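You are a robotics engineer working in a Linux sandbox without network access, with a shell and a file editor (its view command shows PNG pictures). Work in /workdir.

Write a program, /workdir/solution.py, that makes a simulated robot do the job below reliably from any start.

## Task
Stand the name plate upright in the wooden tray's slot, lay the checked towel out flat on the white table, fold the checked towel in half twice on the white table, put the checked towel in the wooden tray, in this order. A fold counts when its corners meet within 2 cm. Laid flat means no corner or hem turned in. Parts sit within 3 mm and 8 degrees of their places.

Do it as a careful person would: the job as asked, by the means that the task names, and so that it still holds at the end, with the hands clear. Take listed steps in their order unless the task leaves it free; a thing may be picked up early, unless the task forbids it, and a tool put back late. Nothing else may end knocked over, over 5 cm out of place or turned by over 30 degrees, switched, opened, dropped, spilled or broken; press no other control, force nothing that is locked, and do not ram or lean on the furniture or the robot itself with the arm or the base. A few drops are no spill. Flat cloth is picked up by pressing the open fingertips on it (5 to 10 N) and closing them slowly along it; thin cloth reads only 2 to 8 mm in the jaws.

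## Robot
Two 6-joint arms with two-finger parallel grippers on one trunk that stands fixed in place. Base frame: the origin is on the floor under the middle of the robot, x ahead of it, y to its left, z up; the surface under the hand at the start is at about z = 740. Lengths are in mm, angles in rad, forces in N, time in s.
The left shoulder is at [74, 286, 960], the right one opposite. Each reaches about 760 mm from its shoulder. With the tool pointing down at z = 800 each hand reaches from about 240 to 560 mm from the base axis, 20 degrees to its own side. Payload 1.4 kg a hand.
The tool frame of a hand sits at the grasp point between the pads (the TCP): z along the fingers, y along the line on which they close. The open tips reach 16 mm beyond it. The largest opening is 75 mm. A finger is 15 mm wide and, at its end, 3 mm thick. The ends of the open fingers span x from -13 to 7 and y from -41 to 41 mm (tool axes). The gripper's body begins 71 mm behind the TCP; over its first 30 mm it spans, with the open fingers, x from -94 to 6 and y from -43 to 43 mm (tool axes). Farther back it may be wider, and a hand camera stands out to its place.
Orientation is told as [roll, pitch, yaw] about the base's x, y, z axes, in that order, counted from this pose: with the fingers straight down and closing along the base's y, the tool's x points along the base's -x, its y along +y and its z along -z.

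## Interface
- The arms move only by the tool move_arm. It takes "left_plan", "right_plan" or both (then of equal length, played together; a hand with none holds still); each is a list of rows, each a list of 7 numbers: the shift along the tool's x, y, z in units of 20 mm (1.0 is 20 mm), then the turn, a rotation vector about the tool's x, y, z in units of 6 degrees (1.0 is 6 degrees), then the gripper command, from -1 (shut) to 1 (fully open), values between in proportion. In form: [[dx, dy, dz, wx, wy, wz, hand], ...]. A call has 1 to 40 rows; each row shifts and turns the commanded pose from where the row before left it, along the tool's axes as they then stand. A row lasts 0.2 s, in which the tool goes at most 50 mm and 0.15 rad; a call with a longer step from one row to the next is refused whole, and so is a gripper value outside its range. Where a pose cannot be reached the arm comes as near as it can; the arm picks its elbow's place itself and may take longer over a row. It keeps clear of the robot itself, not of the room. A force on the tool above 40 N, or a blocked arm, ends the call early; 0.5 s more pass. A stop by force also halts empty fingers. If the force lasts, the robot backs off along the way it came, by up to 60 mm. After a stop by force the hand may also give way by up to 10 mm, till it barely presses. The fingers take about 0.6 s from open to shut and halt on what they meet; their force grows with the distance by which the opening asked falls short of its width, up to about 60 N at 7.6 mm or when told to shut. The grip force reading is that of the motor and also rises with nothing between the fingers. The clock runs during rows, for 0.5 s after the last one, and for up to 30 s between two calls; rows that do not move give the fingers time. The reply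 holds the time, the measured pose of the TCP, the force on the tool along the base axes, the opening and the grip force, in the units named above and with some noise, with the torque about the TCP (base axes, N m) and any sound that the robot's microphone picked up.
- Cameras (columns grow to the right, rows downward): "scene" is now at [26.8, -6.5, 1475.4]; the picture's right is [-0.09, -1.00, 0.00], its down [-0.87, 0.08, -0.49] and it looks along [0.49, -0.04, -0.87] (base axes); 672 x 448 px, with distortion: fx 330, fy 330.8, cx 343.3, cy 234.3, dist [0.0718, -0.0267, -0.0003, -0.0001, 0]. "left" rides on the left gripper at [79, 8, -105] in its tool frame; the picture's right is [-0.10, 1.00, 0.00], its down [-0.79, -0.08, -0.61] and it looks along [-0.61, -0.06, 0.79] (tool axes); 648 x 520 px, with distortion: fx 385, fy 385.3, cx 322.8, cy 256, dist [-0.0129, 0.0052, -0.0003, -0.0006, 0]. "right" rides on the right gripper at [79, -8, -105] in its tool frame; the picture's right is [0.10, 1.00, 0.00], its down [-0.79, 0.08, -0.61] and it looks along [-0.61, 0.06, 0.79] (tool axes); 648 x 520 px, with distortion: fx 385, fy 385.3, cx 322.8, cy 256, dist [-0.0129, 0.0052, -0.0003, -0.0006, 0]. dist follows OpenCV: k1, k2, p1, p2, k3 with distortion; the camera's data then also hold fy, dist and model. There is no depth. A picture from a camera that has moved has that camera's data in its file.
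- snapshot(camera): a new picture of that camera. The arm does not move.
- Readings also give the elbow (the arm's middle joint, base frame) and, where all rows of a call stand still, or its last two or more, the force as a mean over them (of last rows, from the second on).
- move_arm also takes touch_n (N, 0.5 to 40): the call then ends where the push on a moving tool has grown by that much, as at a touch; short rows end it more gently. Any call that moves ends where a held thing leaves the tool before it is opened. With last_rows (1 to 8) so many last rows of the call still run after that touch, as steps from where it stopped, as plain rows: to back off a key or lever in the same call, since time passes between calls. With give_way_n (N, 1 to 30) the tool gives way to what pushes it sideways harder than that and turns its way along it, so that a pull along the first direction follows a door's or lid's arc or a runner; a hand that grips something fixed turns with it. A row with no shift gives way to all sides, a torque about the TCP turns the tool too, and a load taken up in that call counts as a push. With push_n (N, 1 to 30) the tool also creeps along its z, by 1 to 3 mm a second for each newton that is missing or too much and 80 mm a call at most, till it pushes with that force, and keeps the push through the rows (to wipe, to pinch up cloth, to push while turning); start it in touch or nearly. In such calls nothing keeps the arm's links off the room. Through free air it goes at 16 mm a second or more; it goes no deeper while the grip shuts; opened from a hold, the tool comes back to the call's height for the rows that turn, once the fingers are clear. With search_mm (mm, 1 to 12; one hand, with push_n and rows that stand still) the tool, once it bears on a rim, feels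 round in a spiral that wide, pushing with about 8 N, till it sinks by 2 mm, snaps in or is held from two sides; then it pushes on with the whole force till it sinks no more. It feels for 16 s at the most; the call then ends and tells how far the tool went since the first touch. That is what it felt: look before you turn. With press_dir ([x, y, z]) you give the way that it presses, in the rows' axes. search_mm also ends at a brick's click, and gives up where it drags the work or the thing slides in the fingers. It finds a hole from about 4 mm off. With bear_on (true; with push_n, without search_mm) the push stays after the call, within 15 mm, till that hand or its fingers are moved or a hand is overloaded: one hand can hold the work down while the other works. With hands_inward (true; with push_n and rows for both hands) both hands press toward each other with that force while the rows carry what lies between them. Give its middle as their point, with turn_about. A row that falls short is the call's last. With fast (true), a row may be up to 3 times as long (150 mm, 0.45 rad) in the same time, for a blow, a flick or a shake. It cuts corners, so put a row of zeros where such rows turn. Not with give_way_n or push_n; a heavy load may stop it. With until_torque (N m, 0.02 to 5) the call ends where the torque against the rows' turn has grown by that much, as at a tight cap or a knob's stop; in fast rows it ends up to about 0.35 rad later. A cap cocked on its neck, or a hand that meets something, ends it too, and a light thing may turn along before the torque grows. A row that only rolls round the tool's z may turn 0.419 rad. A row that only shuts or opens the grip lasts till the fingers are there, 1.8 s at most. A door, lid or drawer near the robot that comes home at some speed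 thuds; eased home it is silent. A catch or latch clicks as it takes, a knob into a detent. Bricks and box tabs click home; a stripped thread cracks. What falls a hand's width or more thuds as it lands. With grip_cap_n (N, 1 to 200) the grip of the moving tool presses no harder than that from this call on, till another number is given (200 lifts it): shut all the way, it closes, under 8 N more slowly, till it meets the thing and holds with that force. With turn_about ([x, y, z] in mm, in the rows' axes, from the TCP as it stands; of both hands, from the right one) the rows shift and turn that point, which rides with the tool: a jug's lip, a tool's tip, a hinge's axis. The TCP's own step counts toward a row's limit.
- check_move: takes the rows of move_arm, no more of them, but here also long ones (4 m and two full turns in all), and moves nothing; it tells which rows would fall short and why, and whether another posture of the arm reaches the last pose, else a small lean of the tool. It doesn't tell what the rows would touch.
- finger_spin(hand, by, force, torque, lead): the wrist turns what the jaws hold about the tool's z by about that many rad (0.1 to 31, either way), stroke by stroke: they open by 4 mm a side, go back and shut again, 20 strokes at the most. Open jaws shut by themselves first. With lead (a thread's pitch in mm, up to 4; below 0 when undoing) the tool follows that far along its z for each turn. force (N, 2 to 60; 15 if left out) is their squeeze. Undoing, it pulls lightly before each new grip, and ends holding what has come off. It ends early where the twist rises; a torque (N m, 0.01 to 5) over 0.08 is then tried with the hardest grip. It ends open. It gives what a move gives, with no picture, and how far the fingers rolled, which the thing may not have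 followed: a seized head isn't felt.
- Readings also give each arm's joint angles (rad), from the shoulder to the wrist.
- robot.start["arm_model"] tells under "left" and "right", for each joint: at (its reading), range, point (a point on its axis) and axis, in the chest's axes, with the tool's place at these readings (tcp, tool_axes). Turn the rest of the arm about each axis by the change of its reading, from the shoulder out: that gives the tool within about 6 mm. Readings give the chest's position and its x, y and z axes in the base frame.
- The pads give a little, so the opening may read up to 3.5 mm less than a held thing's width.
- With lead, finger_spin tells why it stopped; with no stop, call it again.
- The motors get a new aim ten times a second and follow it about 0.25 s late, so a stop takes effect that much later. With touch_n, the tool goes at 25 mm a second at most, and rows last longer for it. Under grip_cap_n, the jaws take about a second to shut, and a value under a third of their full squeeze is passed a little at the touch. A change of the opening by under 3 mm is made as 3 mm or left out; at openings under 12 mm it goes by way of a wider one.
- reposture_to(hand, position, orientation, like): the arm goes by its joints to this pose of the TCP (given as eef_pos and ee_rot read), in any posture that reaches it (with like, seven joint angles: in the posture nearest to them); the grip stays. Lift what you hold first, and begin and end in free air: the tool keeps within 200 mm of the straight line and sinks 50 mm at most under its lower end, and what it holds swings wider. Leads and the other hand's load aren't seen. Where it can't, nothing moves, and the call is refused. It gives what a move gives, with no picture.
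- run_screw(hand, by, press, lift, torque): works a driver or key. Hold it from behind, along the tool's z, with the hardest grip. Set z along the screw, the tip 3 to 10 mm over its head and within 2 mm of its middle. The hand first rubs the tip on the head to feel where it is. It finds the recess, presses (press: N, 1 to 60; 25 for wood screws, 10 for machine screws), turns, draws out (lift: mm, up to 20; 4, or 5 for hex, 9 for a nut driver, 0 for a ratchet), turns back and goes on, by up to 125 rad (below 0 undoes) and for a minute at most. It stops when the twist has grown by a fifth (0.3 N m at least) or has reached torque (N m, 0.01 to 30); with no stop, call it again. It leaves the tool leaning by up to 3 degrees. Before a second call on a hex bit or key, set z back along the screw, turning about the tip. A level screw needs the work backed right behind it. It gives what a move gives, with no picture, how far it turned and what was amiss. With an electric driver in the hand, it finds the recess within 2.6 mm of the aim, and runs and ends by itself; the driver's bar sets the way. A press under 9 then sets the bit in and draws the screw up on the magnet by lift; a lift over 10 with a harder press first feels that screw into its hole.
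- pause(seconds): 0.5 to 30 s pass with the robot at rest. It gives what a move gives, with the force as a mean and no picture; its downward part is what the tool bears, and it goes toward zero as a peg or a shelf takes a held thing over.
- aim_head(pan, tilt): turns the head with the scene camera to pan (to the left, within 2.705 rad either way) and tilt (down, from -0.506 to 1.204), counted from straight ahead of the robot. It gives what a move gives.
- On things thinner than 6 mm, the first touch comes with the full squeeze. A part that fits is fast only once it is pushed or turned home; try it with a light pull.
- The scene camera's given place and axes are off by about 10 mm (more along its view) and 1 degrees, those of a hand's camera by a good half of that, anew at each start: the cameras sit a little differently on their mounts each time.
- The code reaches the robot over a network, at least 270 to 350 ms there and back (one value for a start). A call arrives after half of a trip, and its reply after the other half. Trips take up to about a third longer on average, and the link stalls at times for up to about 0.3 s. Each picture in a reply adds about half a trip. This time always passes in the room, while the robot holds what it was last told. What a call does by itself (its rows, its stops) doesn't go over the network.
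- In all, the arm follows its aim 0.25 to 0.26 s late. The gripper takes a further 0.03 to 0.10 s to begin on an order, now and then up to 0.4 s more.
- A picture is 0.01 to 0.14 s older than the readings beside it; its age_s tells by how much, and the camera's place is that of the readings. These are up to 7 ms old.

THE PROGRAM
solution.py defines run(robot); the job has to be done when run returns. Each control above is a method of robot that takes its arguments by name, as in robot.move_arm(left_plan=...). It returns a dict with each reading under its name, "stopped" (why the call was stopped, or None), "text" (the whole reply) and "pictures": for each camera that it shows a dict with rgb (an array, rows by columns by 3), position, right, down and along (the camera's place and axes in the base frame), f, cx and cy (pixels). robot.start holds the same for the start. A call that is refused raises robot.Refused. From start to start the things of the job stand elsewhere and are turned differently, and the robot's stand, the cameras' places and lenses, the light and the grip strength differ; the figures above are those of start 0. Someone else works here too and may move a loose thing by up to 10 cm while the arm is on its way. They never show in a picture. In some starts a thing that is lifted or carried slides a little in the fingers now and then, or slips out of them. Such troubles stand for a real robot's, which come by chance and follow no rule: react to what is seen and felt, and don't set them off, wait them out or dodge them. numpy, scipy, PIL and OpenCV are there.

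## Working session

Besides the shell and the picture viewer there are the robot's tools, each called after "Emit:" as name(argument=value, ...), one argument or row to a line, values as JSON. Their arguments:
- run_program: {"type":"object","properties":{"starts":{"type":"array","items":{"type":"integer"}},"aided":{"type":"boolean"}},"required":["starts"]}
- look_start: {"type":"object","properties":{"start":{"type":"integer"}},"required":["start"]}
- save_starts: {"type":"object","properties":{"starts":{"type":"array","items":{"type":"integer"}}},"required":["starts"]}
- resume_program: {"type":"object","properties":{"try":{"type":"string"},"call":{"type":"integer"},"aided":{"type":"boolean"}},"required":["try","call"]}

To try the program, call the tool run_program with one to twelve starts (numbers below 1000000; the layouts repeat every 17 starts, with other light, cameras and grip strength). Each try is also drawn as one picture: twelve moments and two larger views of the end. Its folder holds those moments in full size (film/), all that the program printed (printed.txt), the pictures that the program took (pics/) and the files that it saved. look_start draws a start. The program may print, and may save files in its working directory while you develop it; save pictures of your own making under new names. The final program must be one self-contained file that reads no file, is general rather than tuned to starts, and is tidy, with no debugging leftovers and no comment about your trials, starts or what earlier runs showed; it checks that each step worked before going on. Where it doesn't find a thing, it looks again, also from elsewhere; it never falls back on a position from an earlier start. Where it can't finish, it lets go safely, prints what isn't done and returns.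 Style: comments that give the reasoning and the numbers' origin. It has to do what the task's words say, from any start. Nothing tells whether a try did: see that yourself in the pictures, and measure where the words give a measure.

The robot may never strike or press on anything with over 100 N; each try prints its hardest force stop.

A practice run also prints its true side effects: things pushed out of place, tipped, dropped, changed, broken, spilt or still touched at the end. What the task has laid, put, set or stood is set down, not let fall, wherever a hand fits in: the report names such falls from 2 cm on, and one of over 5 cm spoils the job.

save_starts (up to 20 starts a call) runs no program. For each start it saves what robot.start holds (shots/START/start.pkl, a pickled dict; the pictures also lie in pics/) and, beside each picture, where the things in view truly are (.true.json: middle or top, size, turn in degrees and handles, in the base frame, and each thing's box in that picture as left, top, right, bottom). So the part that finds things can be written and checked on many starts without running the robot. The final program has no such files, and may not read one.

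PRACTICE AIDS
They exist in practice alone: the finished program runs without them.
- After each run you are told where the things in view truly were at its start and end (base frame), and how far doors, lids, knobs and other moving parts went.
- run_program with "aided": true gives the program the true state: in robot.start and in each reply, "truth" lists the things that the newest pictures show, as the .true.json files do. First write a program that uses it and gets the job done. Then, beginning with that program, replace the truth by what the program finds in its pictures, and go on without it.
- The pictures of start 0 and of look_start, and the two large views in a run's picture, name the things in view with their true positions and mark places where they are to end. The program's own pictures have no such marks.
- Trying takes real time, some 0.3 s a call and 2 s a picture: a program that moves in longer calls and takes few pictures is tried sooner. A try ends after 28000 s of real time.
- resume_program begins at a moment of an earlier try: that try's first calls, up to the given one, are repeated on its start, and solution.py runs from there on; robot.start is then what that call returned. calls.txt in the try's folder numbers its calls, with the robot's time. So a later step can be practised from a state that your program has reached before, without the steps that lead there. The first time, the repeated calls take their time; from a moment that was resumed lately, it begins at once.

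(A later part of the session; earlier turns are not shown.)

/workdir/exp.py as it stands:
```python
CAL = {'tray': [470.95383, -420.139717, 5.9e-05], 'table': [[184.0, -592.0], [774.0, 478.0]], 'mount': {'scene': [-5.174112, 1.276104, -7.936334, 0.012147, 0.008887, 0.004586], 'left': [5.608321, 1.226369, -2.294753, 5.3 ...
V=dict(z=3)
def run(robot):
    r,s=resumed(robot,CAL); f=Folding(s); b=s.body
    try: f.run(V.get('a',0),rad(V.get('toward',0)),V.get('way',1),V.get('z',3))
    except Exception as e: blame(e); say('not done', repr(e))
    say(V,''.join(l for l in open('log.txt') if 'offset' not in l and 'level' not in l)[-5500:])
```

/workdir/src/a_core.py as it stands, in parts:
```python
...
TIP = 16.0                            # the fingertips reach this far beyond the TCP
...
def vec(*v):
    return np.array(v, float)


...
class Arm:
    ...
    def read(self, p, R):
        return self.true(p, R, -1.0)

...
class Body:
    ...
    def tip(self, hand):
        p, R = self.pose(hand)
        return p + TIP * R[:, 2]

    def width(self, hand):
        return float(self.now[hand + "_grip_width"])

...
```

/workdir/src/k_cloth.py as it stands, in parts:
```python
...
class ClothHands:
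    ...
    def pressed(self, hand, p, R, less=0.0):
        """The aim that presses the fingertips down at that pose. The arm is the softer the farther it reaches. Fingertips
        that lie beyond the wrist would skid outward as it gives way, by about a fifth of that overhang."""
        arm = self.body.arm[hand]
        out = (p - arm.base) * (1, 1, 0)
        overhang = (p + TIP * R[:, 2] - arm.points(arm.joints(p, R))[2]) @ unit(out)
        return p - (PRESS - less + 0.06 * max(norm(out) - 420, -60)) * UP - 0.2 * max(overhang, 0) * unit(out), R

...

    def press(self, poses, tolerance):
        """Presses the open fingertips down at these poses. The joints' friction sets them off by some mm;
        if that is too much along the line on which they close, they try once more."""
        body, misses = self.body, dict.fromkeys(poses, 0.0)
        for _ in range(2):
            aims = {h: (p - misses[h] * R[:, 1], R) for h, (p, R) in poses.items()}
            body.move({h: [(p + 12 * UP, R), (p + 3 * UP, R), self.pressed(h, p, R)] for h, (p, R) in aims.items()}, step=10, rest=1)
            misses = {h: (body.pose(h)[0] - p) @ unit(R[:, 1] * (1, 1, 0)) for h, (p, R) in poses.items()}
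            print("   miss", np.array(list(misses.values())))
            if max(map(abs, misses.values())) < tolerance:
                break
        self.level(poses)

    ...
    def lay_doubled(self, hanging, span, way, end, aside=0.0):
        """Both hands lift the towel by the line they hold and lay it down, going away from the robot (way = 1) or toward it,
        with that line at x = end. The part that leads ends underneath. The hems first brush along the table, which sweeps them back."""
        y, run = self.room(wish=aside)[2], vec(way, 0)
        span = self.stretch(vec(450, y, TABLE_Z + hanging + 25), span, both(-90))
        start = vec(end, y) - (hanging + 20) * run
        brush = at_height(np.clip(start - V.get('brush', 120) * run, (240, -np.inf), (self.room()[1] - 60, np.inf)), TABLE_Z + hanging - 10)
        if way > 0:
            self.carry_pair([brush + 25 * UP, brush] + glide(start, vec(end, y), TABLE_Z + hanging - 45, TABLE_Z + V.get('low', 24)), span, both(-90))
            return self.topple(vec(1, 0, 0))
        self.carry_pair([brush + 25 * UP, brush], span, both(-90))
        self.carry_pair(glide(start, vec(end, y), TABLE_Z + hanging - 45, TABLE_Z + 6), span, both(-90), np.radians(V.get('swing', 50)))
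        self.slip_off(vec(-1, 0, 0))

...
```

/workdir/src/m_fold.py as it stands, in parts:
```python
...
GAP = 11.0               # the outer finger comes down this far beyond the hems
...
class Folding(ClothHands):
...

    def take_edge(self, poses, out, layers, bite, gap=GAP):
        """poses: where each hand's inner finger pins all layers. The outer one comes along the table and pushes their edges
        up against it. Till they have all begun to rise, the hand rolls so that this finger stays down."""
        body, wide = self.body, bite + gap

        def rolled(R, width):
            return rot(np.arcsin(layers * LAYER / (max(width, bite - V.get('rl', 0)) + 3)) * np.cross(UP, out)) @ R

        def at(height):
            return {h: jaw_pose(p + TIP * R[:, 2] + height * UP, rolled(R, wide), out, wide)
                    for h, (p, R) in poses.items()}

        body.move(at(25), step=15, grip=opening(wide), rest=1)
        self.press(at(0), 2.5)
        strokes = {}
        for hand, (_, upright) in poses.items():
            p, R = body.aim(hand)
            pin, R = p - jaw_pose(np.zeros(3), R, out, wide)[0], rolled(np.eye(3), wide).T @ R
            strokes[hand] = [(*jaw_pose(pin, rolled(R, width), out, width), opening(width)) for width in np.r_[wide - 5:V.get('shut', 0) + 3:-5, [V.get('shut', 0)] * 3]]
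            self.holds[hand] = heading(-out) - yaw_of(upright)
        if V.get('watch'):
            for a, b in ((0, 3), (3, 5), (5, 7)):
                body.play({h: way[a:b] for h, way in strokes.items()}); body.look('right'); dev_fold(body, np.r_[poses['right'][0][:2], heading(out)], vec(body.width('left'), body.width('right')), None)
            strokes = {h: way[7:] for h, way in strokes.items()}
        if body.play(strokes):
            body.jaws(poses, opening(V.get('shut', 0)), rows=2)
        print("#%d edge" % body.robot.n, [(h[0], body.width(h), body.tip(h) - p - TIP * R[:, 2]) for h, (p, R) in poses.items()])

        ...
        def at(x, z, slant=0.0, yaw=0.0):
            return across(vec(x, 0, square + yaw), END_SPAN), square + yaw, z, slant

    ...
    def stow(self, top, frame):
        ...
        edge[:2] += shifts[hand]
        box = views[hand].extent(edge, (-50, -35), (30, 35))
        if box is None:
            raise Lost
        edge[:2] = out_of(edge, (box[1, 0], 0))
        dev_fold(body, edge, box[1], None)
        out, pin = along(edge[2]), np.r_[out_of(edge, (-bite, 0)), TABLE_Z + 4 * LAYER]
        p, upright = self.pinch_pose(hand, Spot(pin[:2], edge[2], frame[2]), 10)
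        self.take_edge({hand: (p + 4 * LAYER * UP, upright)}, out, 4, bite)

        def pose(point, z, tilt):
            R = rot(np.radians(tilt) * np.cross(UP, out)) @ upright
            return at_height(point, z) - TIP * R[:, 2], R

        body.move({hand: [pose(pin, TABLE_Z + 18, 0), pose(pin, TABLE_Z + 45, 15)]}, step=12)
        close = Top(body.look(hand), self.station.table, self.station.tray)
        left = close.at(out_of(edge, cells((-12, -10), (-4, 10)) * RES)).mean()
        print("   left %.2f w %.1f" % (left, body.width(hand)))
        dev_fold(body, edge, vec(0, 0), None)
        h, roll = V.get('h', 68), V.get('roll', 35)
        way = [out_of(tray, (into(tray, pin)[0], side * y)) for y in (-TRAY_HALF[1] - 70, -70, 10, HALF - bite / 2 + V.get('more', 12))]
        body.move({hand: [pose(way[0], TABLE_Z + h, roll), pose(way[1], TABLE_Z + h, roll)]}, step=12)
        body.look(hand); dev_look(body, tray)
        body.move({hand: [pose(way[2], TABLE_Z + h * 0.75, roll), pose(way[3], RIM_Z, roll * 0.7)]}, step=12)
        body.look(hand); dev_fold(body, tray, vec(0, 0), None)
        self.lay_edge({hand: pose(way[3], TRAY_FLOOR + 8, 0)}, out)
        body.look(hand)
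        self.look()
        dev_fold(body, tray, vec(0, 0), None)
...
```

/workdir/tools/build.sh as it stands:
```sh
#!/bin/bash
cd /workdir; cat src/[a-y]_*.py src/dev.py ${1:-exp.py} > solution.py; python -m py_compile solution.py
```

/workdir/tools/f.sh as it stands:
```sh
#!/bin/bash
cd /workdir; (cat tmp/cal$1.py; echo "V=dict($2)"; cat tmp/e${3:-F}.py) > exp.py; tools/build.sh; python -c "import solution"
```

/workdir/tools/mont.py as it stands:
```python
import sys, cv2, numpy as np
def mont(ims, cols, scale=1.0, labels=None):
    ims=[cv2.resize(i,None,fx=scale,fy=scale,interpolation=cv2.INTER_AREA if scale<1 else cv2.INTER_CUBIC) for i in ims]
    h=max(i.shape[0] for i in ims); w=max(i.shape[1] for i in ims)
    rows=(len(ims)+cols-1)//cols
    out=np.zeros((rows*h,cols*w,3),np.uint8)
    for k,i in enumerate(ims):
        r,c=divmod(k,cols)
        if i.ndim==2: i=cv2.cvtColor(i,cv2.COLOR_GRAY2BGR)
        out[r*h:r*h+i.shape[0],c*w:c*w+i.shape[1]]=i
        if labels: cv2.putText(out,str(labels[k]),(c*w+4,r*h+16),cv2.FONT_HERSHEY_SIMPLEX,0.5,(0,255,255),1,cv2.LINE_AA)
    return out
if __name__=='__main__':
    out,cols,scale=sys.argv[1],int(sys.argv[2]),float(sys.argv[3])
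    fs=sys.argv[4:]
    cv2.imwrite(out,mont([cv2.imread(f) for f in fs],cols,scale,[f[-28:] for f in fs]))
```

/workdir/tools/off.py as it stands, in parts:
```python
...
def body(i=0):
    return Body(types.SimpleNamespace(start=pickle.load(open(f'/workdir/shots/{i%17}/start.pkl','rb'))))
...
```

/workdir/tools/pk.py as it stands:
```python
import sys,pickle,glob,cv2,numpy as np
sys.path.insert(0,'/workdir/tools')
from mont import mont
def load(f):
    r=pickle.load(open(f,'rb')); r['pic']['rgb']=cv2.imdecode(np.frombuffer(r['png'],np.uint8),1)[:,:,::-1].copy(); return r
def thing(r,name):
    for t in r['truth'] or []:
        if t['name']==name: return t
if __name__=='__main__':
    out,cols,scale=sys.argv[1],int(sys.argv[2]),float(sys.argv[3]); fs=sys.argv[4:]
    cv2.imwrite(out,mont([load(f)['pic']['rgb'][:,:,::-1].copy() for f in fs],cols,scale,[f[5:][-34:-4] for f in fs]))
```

View /workdir/tmp/a.png

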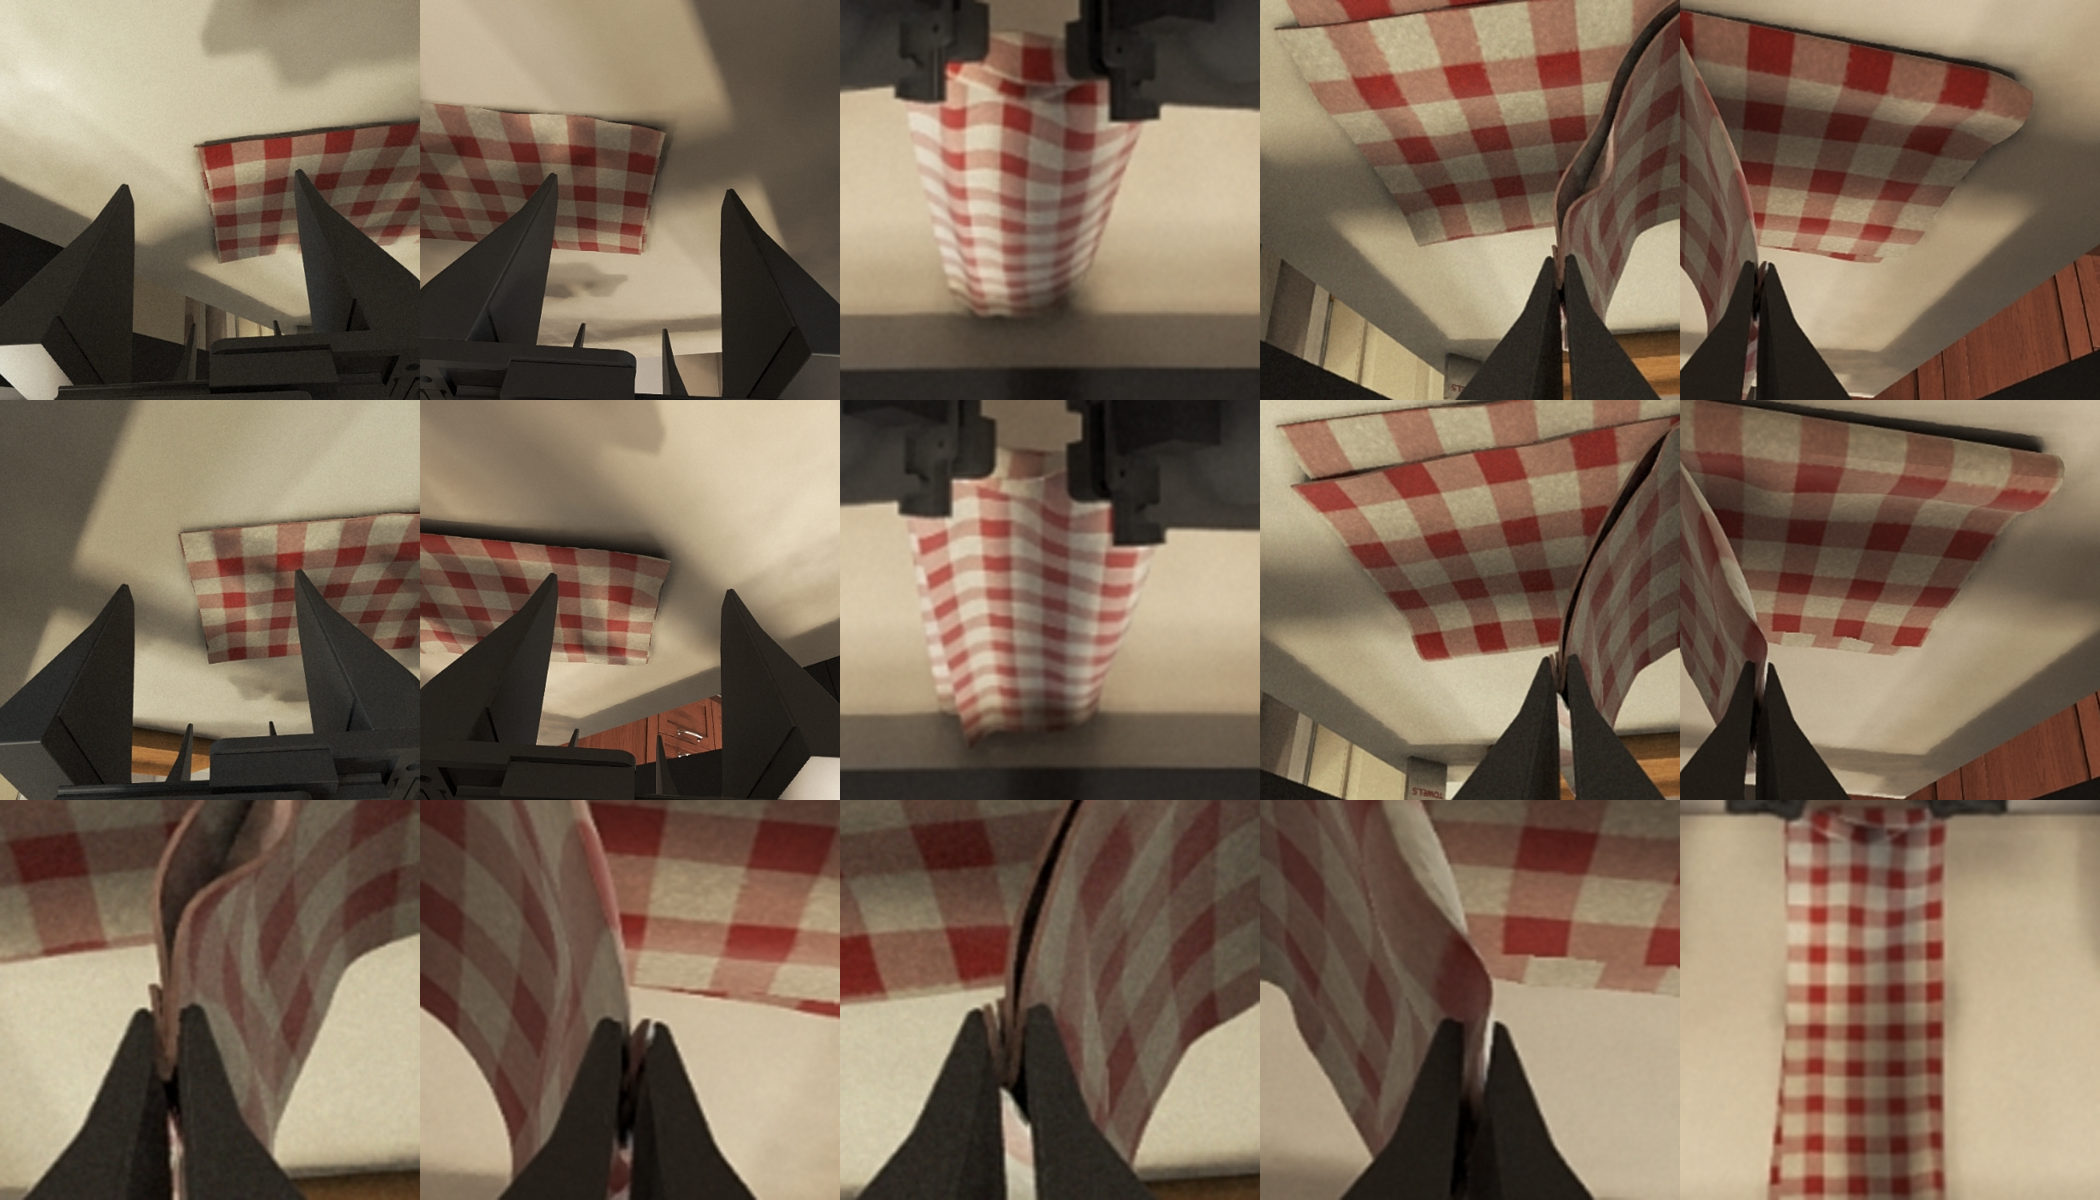

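```bash
cd /workdir; tools/f.sh 57_5 "z=1,low=60"
```

```text
(no output)
```

Emit:
resume_program(
  try="057_start5",
  call=123,
  aided=true,
)

```text
start 5: the program ran to its end; ended at 344 s after 35 calls; force stops 0; side effects: none; picture: runs/123_start5/film.png
truly, at the start (base frame, mm): name plate middle [238.0, -357.0, 768.0], turned -58.0 degrees; checked towel middle [447.0, 238.0, 759.0], its own corners [[408.0, 245.0, 741.0], [339.0, 164.0, 770.0], [445.0, 144.0, 741.0], [608.0, 287.0, 741.0]], 30% lying open; white table top [480.0, -55.0, 740.0], turned -90.0 degrees; linen tray top [470.0, -420.0, 746.0], turned -90.0 degrees; wooden tray middle [461.0, -420.0, 755.0], turned -90.0 degrees
truly, at the end (base frame, mm): name plate middle [238.0, -357.0, 768.0], turned -58.0 degrees; checked towel middle [446.0, 73.0, 742.0], its own corners [[378.0, -147.0, 741.0], [375.0, -146.0, 742.0], [370.0, 293.0, 744.0], [373.0, 288.0, 741.0]], 50% lying open; white table top [480.0, -55.0, 740.0], turned -90.0 degrees; linen tray top [470.0, -420.0, 746.0], turned -90.0 degrees; wooden tray middle [461.0, -420.0, 755.0], turned -90.0 degrees
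{'z': 1, 'low': 60} #2 t282 open 1.0(0,0,2,2) [88] 0.07 0.07 0.20 0.20 faults 0 slack 3
   nick 1 0.74 0.88
   nick 3 0.71 1.03
   flanks [-1.7  3.1]
   flanks [-3.6  2.5]
   miss [ 2.7 -5.7]
   miss [ 0.7 -0.7]
#23 l 418,187 y-90 w2.0 c3 d142 r-0.3 M0.03 z1 F6
#23 r 420,-186 y90 w2.3 c0 d138 r0.7 M-0.04 z1 F5
   flanks [0.3 2.9]
   flanks [-1.5 -0.3]
   errors {'left': np.float64(1.6251757837779959), 'right': np.float64(-0.9211318896355989)}
   way 1
  span 389 lag 3
   topple [(array([479.9, 250.7, 803. ]), np.float64(0.0)), (array([ 482.8, -133.2,  802.8]), np.float64(0.0))]
#35 t343 FOLD [456.  76.] -90.0 [434. 164.] 44 true 222,-79,0 221,-82,1 -217,-84,3 -212,-81,0 z [0, 3, 1, 8] 10 gaps [3, 6, 435, 439, 440, 434]
```

```bash
cd /workdir && python - <<'E'
p='src/m_fold.py'; s=open(p).read()
s=s.replace("def take_edge(self, poses, out, layers, bite, gap=GAP):","def take_edge(self, poses, out, layers, bite, shut=0, gap=GAP):").replace("V.get('shut', 0)","shut")
s=s.replace("out, 4, bite)","out, 4, bite, V.get('shut', 0))")
open(p,'w').write(s)
E
tools/f.sh 57_5 "z=3,low=60,shut=6"
```

```text
(no output)
```

Emit:
resume_program(
  try="057_start5",
  call=123,
  aided=true,
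)

```text
start 5: the program ran to its end; ended at 491 s after 102 calls; force stops 0; side effects: none; picture: runs/124_start5/film.png
truly, at the start (base frame, mm): name plate middle [238.0, -357.0, 768.0], turned -58.0 degrees; checked towel middle [447.0, 238.0, 759.0], its own corners [[408.0, 245.0, 741.0], [339.0, 164.0, 770.0], [445.0, 144.0, 741.0], [608.0, 287.0, 741.0]], 30% lying open; white table top [480.0, -55.0, 740.0], turned -90.0 degrees; linen tray top [470.0, -420.0, 746.0], turned -90.0 degrees; wooden tray middle [461.0, -420.0, 755.0], turned -90.0 degrees
truly, at the end (base frame, mm): name plate middle [238.0, -357.0, 768.0], turned -58.0 degrees; checked towel middle [473.0, -149.0, 745.0], its own corners [[377.0, -72.0, 743.0], [377.0, -64.0, 744.0], [377.0, -63.0, 741.0], [369.0, -77.0, 742.0]], 25% lying open; white table top [480.0, -55.0, 740.0], turned -90.0 degrees; linen tray top [470.0, -420.0, 746.0], turned -90.0 degrees; wooden tray middle [461.0, -420.0, 755.0], turned -90.0 degrees
83,3 -422,-82,0 z [3, 1, 6, 0] 10 gaps [4, 5, 425, 429, 430, 424]
   miss [-2.5 -2.7]
   miss [ 0.6 -0.4]
#51 edge [('l', 3.1, array([-4.3,  4. , -0.4])), ('r', 10.9, array([2.3, 0.2, 0.5]))]
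   w [3.1, 10.9]
   w [3.1, 10.1]
   w [3.1, 10.1]
#55 t389 FOLD [0. 0.] 0.0 [0. 0.] None true 241,64,420 240,71,424 227,96,19 194,75,16 z [19, 16, 425, 26] 437 gaps [8, 39, 406, 405, 402, 410]
   w [2.7, 10.1]
#57 t397 FOLD [0. 0.] 0.0 [0. 0.] None true 651,65,164 649,71,167 354,97,0 347,82,4 z [0, 0, 170, 153] 185 gaps [7, 17, 343, 339, 340, 343]
   w [2.7, 10.1]
   end [ 12.9 -11.8] [ 13.9 152.5] [-0.3  4.2] [341.   87.8] [332.4 -65.1]
   end [-1.5 -0.8] [ 16.  152.7] [-3.3  1.9] [344.4  88.6] [331.9 -64.4]
#60 t402 FOLD [338.  12.] -179.0 [ 16. 153.] None true -117,-52,97 -117,-59,101 -17,-83,0 -10,-69,4 z [0, 0, 1, 12] 115 gaps [8, 16, 142, 143, 142, 144]
   w [2.7, 10.1]
   laid [array([ 2.8, -1.4,  6. ]), array([ 4.4, -1.8,  2.9])]
#66 t412 FOLD [338.  12.] -179.0 [0. 0.] None true -25,-71,2 -21,-79,6 -15,-83,0 -7,-69,2 z [0, 0, 11, 13] 20 gaps [9, 16, 18, 9, 15, 17]
#70 t428 FOLD [338.  12.] -179.0 [0. 0.] None true -14,-75,2 -14,-82,2 -15,-83,0 -7,-70,1 z [0, 17, 11, 12] 18 gaps [7, 15, 8, 2, 8, 13]
#72 t433 FOLD [454.   7.] -5.0 [220. 159.] 20 true -109,71,2 -109,78,2 -108,79,0 -115,65,1 z [0, 17, 11, 12] 18 gaps [7, 15, 8, 2, 8, 13]
#78 t451 FOLD [ 479. -165.] -1.0 [220. 160.] 20 true -107,74,2 -109,81,2 -108,82,0 -115,68,2 z [12, 0, 18, 11] 19 gaps [7, 15, 10, 2, 8, 14]
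#82 t457 FOLD [ 480. -241.] -91.0 [ 0. 35.] None true -150,-109,2 -157,-111,2 -158,-110,0 -144,-117,2 z [12, 0, 18, 11] 19 gaps [7, 15, 10, 2, 8, 14]
   miss [-4.7]
   miss [-1.2]
#88 STOPPED stopped in row 11 (right hand): the held thing left the tool; the commanded pose is now the measured [array([ 0., -1.,  0.]), array([ 5., -0.,  1.])]
#89 edge [('r', 6.2, array([ 6.4, -7.7, -0.2]))]
   left 0.04 w 6.2
#91 t473 FOLD [ 480. -241.] -91.0 [0. 0.] None true -167,-104,2 -175,-105,3 -176,-104,0 -162,-112,1 z [0, 21, 18, 8] 43 gaps [8, 16, 9, 3, 9, 14]
#94 t477 FOLD [ 470. -422.] -0.0 [0. 0.] None true -94,349,2 -94,357,3 -94,358,0 -102,344,1 z [0, 20, 7, 8] 36 gaps [8, 16, 9, 3, 9, 15]
#96 t480 FOLD [ 470. -422.] -0.0 [0. 0.] None true -94,349,2 -94,357,3 -94,358,0 -102,344,1 z [0, 20, 7, 8] 36 gaps [8, 16, 9, 3, 9, 15]
   laid [array([-1.9, -0.6, -5. ])]
#102 t491 FOLD [ 470. -422.] -0.0 [0. 0.] None true -94,349,2 -94,357,3 -94,358,0 -102,344,1 z [0, 20, 7, 8] 36 gaps [8, 16, 9, 3, 9, 15]
```

```bash
cd /workdir
python - <<'E'
p='src/k_cloth.py'; s=open(p).read()
s=s.replace("def press(self, poses, tolerance):","def press(self, poses, tolerance, more=0.0):").replace("self.pressed(h, p, R)] for h, (p, R) in aims.items()","self.pressed(h, p, R, -more)] for h, (p, R) in aims.items()")
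s=s.replace("V.get('low', 24)","V.get('low', 60)")
open(p,'w').write(s)
p='src/m_fold.py'; s=open(p).read()
s=s.replace("bite, shut=0, gap=GAP):","bite, more=0, shut=0, gap=GAP):").replace("self.press(at(0), 2.5)","self.press(at(0), 2.5, more)")
s=s.replace("out, 4, bite, V.get('shut', 0))","out, 4, bite, V.get('more', 0))").replace("V.get('more', 12)","V.get('over', 12)")
s=s.replace("((0, 3), (3, 5), (5, 7)):","((0, 3), (3, 5), (5, 7), (7, 9), (9, 11)):").replace("way[7:] for h","way[11:] for h")
s=s.replace("vec(body.width('left'), body.width('right')), None)","np.r_[body.width('right'), body.now['right_wrist_force'][2], body.tip('right') - poses['right'][0] - TIP * poses['right'][1][:, 2]], None)")
open(p,'w').write(s)
E
grep -n "" runs/124_start5/calls.txt | sed -n 196,206p | cut -c1-120; tools/f.sh 57_5 "a=2,z=3,bite=60,more=16,watch=1"
```

```text
196:196 438.8 s move_arm
197:197 441.2 s move_arm
198:198 445.8 s move_arm
199:199 447.9 s move_arm
200:200 451.3 s move_arm
201:201 451.6 s snapshot
202:202 455.1 s move_arm
203:203 455.4 s snapshot
204:204 457.3 s move_arm
205:205 457.6 s snapshot
206:206 459.4 s move_arm
```

Emit:
resume_program(
  try="124_start5",
  call=200,
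  aided=true,
)

```text
start 5: the program ran to its end; ended at 500 s after 36 calls; force stops 0; side effects: none; picture: runs/125_start5/film.png
truly, at the start (base frame, mm): name plate middle [238.0, -357.0, 768.0], turned -58.0 degrees; checked towel middle [447.0, 238.0, 759.0], its own corners [[408.0, 245.0, 741.0], [339.0, 164.0, 770.0], [445.0, 144.0, 741.0], [608.0, 287.0, 741.0]], 30% lying open; white table top [480.0, -55.0, 740.0], turned -90.0 degrees; linen tray top [470.0, -420.0, 746.0], turned -90.0 degrees; wooden tray middle [461.0, -420.0, 755.0], turned -90.0 degrees
truly, at the end (base frame, mm): name plate middle [238.0, -357.0, 768.0], turned -58.0 degrees; checked towel middle [472.0, -436.0, 753.0], its own corners [[359.0, -383.0, 748.0], [360.0, -380.0, 749.0], [363.0, -360.0, 747.0], [356.0, -385.0, 747.0]], 24% lying open; white table top [480.0, -55.0, 740.0], turned -90.0 degrees; linen tray top [470.0, -420.0, 746.0], turned -90.0 degrees; wooden tray middle [461.0, -420.0, 755.0], turned -90.0 degrees
{'a': 2, 'z': 3, 'bite': 60, 'more': 16, 'watch': 1} #2 t453 FOLD [ 479. -165.] -1.0 [220. 160.] 20 true -107,74,2 -109,81,2 -108,82,0 -115,68,2 z [12, 0, 18, 11] 19 gaps [7, 15, 10, 2, 8, 14]
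#6 t459 FOLD [ 480. -241.] -91.0 [-2. 35.] None true -150,-109,2 -157,-111,2 -158,-110,0 -144,-117,2 z [12, 0, 18, 11] 19 gaps [7, 15, 10, 2, 8, 14]
   miss [-0.1]
#14 t470 FOLD [ 480. -181.] -91.0 [ 56.  11.   4. -32.  -3.] None true -86,-108,2 -94,-109,3 -95,-108,0 -81,-115,2 z [12, 0, 18, 11] 19 gaps [8, 15, 8, 3, 9, 14]
#16 t471 FOLD [ 480. -181.] -91.0 [ 45.  11.   4. -27.  -3.] None true -84,-108,2 -92,-110,3 -93,-108,0 -79,-116,2 z [12, 0, 19, 12] 27 gaps [8, 16, 9, 3, 9, 14]
#18 t473 FOLD [ 480. -181.] -91.0 [ 34.  11.   5. -20.  -3.] None true -85,-109,2 -92,-110,3 -94,-109,0 -79,-116,1 z [12, 0, 19, 16] 32 gaps [7, 16, 9, 3, 9, 14]
#20 t475 FOLD [ 480. -181.] -91.0 [ 25.  12.   5. -15.  -2.] None true -85,-109,2 -92,-110,3 -93,-109,0 -79,-116,1 z [11, 0, 23, 23] 33 gaps [7, 15, 9, 3, 8, 14]
#22 t476 FOLD [ 480. -181.] -91.0 [ 16.  12.   5. -11.  -2.] None true -84,-109,2 -92,-110,3 -93,-109,0 -79,-116,2 z [11, 0, 26, 27] 38 gaps [8, 15, 8, 3, 9, 14]
#23 edge [('r', 10.1, array([ 6.4, -7.3, -1.8]))]
   left 0.05 w 9.8
#25 t481 FOLD [ 480. -241.] -91.0 [0. 0.] None true -154,-116,2 -161,-118,3 -163,-117,0 -148,-123,2 z [9, 0, 31, 46] 78 gaps [7, 16, 9, 3, 9, 13]
#28 t486 FOLD [ 470. -422.] -0.0 [0. 0.] None true -100,167,1 -99,171,1 -98,182,0 -105,164,2 z [0, 22, 57, 19] 98 gaps [4, 19, 5, 11, 15, 9]
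#30 t489 FOLD [ 470. -422.] -0.0 [0. 0.] None true -104,133,29 -104,136,30 -99,141,2 -107,131,27 z [2, 12, 41, 48] 87 gaps [3, 28, 4, 28, 28, 6]
   laid [array([ 2. , -1.7,  0.1])]
#36 t499 FOLD [ 470. -422.] -0.0 [0. 0.] None true -111,38,7 -110,41,8 -107,61,6 -114,36,6 z [23, 6, 17, 13] 43 gaps [3, 25, 3, 20, 23, 6]
```

```bash
cd /workdir; ls runs/125_start5/*.pkl | tr '\n' ' ' | sed 's/runs.125_start5.//g'; python tools/pk.py tmp/a.png 4 0.8 $(ls runs/125_start5/s*.pkl | tail -n +3)
```

```text
cal.pkl s002_scene.pkl s004_right.pkl s006_right.pkl s014_right.pkl s016_right.pkl s018_right.pkl s020_right.pkl s022_right.pkl s025_right.pkl s027_right.pkl s028_scene.pkl s030_right.pkl s034_right.pkl s036_scene.pkl 
```

View /workdir/tmp/a.png

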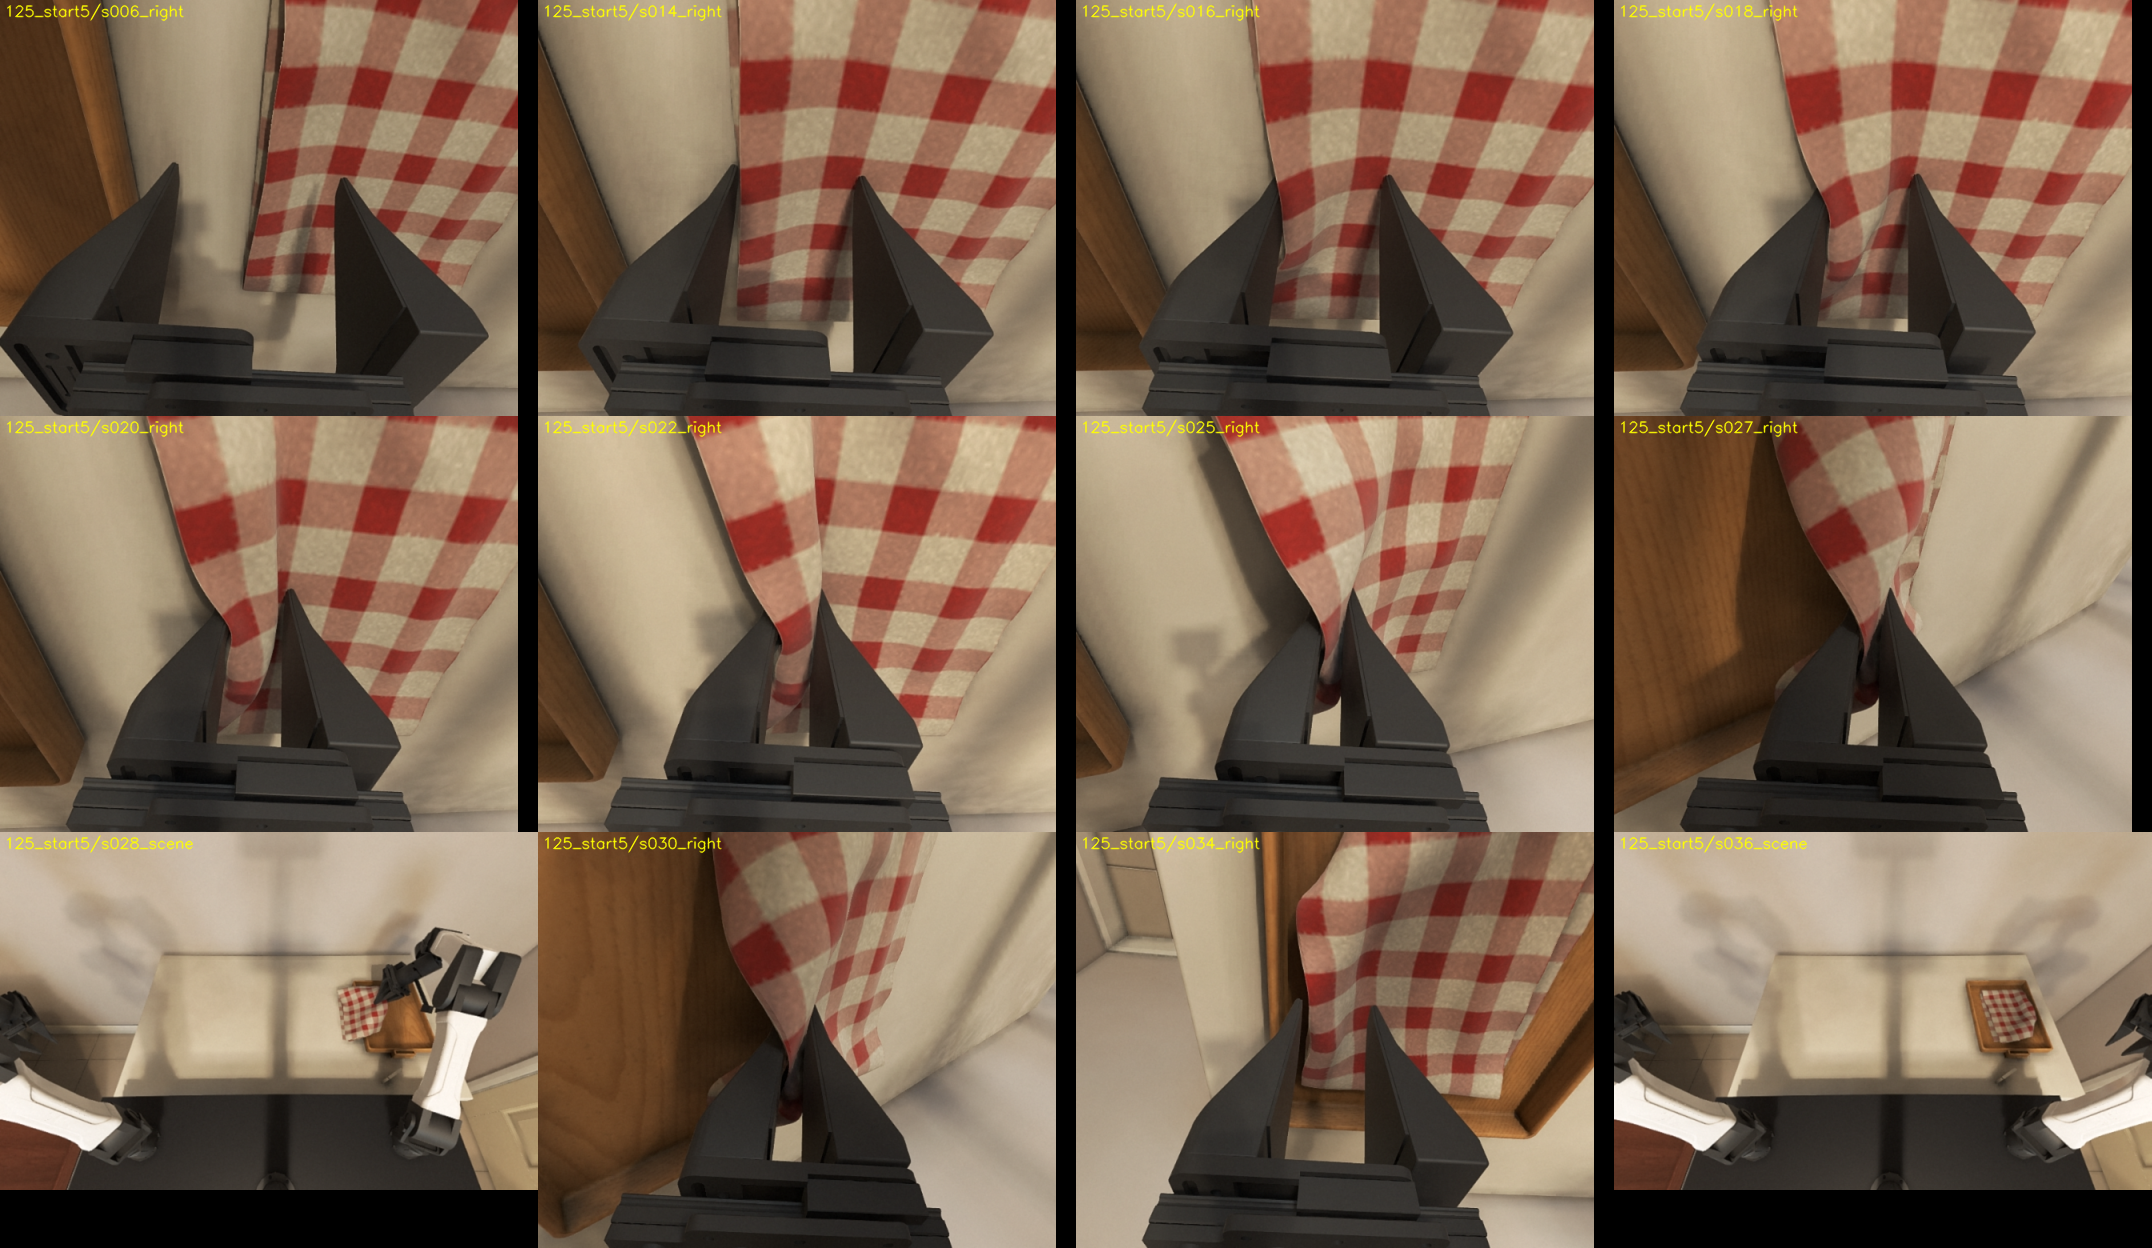

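```bash
cd /workdir; tools/f.sh 57_5 "a=2,z=3,bite=60,more=16,v=-68"
```

```text
(no output)
```

Emit:
resume_program(
  try="124_start5",
  call=200,
  aided=true,
)

```text
start 5: the program ran to its end; ended at 493 s after 26 calls; force stops 0; side effects: none; picture: runs/126_start5/film.png
truly, at the start (base frame, mm): name plate middle [238.0, -357.0, 768.0], turned -58.0 degrees; checked towel middle [447.0, 238.0, 759.0], its own corners [[408.0, 245.0, 741.0], [339.0, 164.0, 770.0], [445.0, 144.0, 741.0], [608.0, 287.0, 741.0]], 30% lying open; white table top [480.0, -55.0, 740.0], turned -90.0 degrees; linen tray top [470.0, -420.0, 746.0], turned -90.0 degrees; wooden tray middle [461.0, -420.0, 755.0], turned -90.0 degrees
truly, at the end (base frame, mm): name plate middle [238.0, -357.0, 768.0], turned -58.0 degrees; checked towel middle [447.0, -427.0, 753.0], its own corners [[343.0, -386.0, 751.0], [343.0, -384.0, 752.0], [332.0, -367.0, 758.0], [338.0, -389.0, 750.0]], 26% lying open; white table top [480.0, -55.0, 740.0], turned -90.0 degrees; linen tray top [470.0, -420.0, 746.0], turned -90.0 degrees; wooden tray middle [461.0, -420.0, 755.0], turned -90.0 degrees
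{'a': 2, 'z': 3, 'bite': 60, 'more': 16, 'v': -68} #2 t453 FOLD [ 478. -164.] -1.0 [220. 161.] 20 true -107,74,2 -109,81,2 -108,82,0 -115,68,2 z [12, 0, 18, 11] 19 gaps [7, 15, 10, 2, 8, 14]
#6 t458 FOLD [ 412. -241.] -91.0 [-0. 35.] None true -151,-41,2 -158,-43,2 -159,-42,0 -145,-49,2 z [12, 0, 18, 11] 19 gaps [7, 15, 10, 2, 8, 14]
   miss [0.2]
#13 edge [('r', 7.0, array([ 5.8, -7. , -1.9]))]
   left 0.00 w 3.1
#15 t474 FOLD [ 412. -241.] -91.0 [0. 0.] None true -160,-43,2 -164,-42,4 -174,-40,0 -157,-49,1 z [0, 83, 23, 7] 85 gaps [4, 19, 6, 10, 14, 10]
#18 t479 FOLD [ 470. -422.] -0.0 [0. 0.] None true -119,148,2 -116,151,2 -138,167,0 -125,145,2 z [0, 0, 97, 60] 101 gaps [4, 25, 6, 27, 26, 10]
#20 t483 FOLD [ 470. -422.] -0.0 [0. 0.] None true -124,33,10 -123,35,12 -138,55,17 -129,30,9 z [19, 17, 64, 9] 66 gaps [3, 27, 5, 25, 27, 8]
   laid [array([3.8, 3.4, 4.3])]
#26 t492 FOLD [ 470. -422.] -0.0 [0. 0.] None true -127,35,10 -127,37,11 -138,54,17 -132,32,9 z [10, 17, 32, 6] 40 gaps [2, 24, 5, 21, 23, 7]
```

```bash
cd /workdir; python tools/pk.py tmp/a.png 4 0.8 $(ls runs/126_start5/s*.pkl | tail -n +3)
```

```text
(no output)
```

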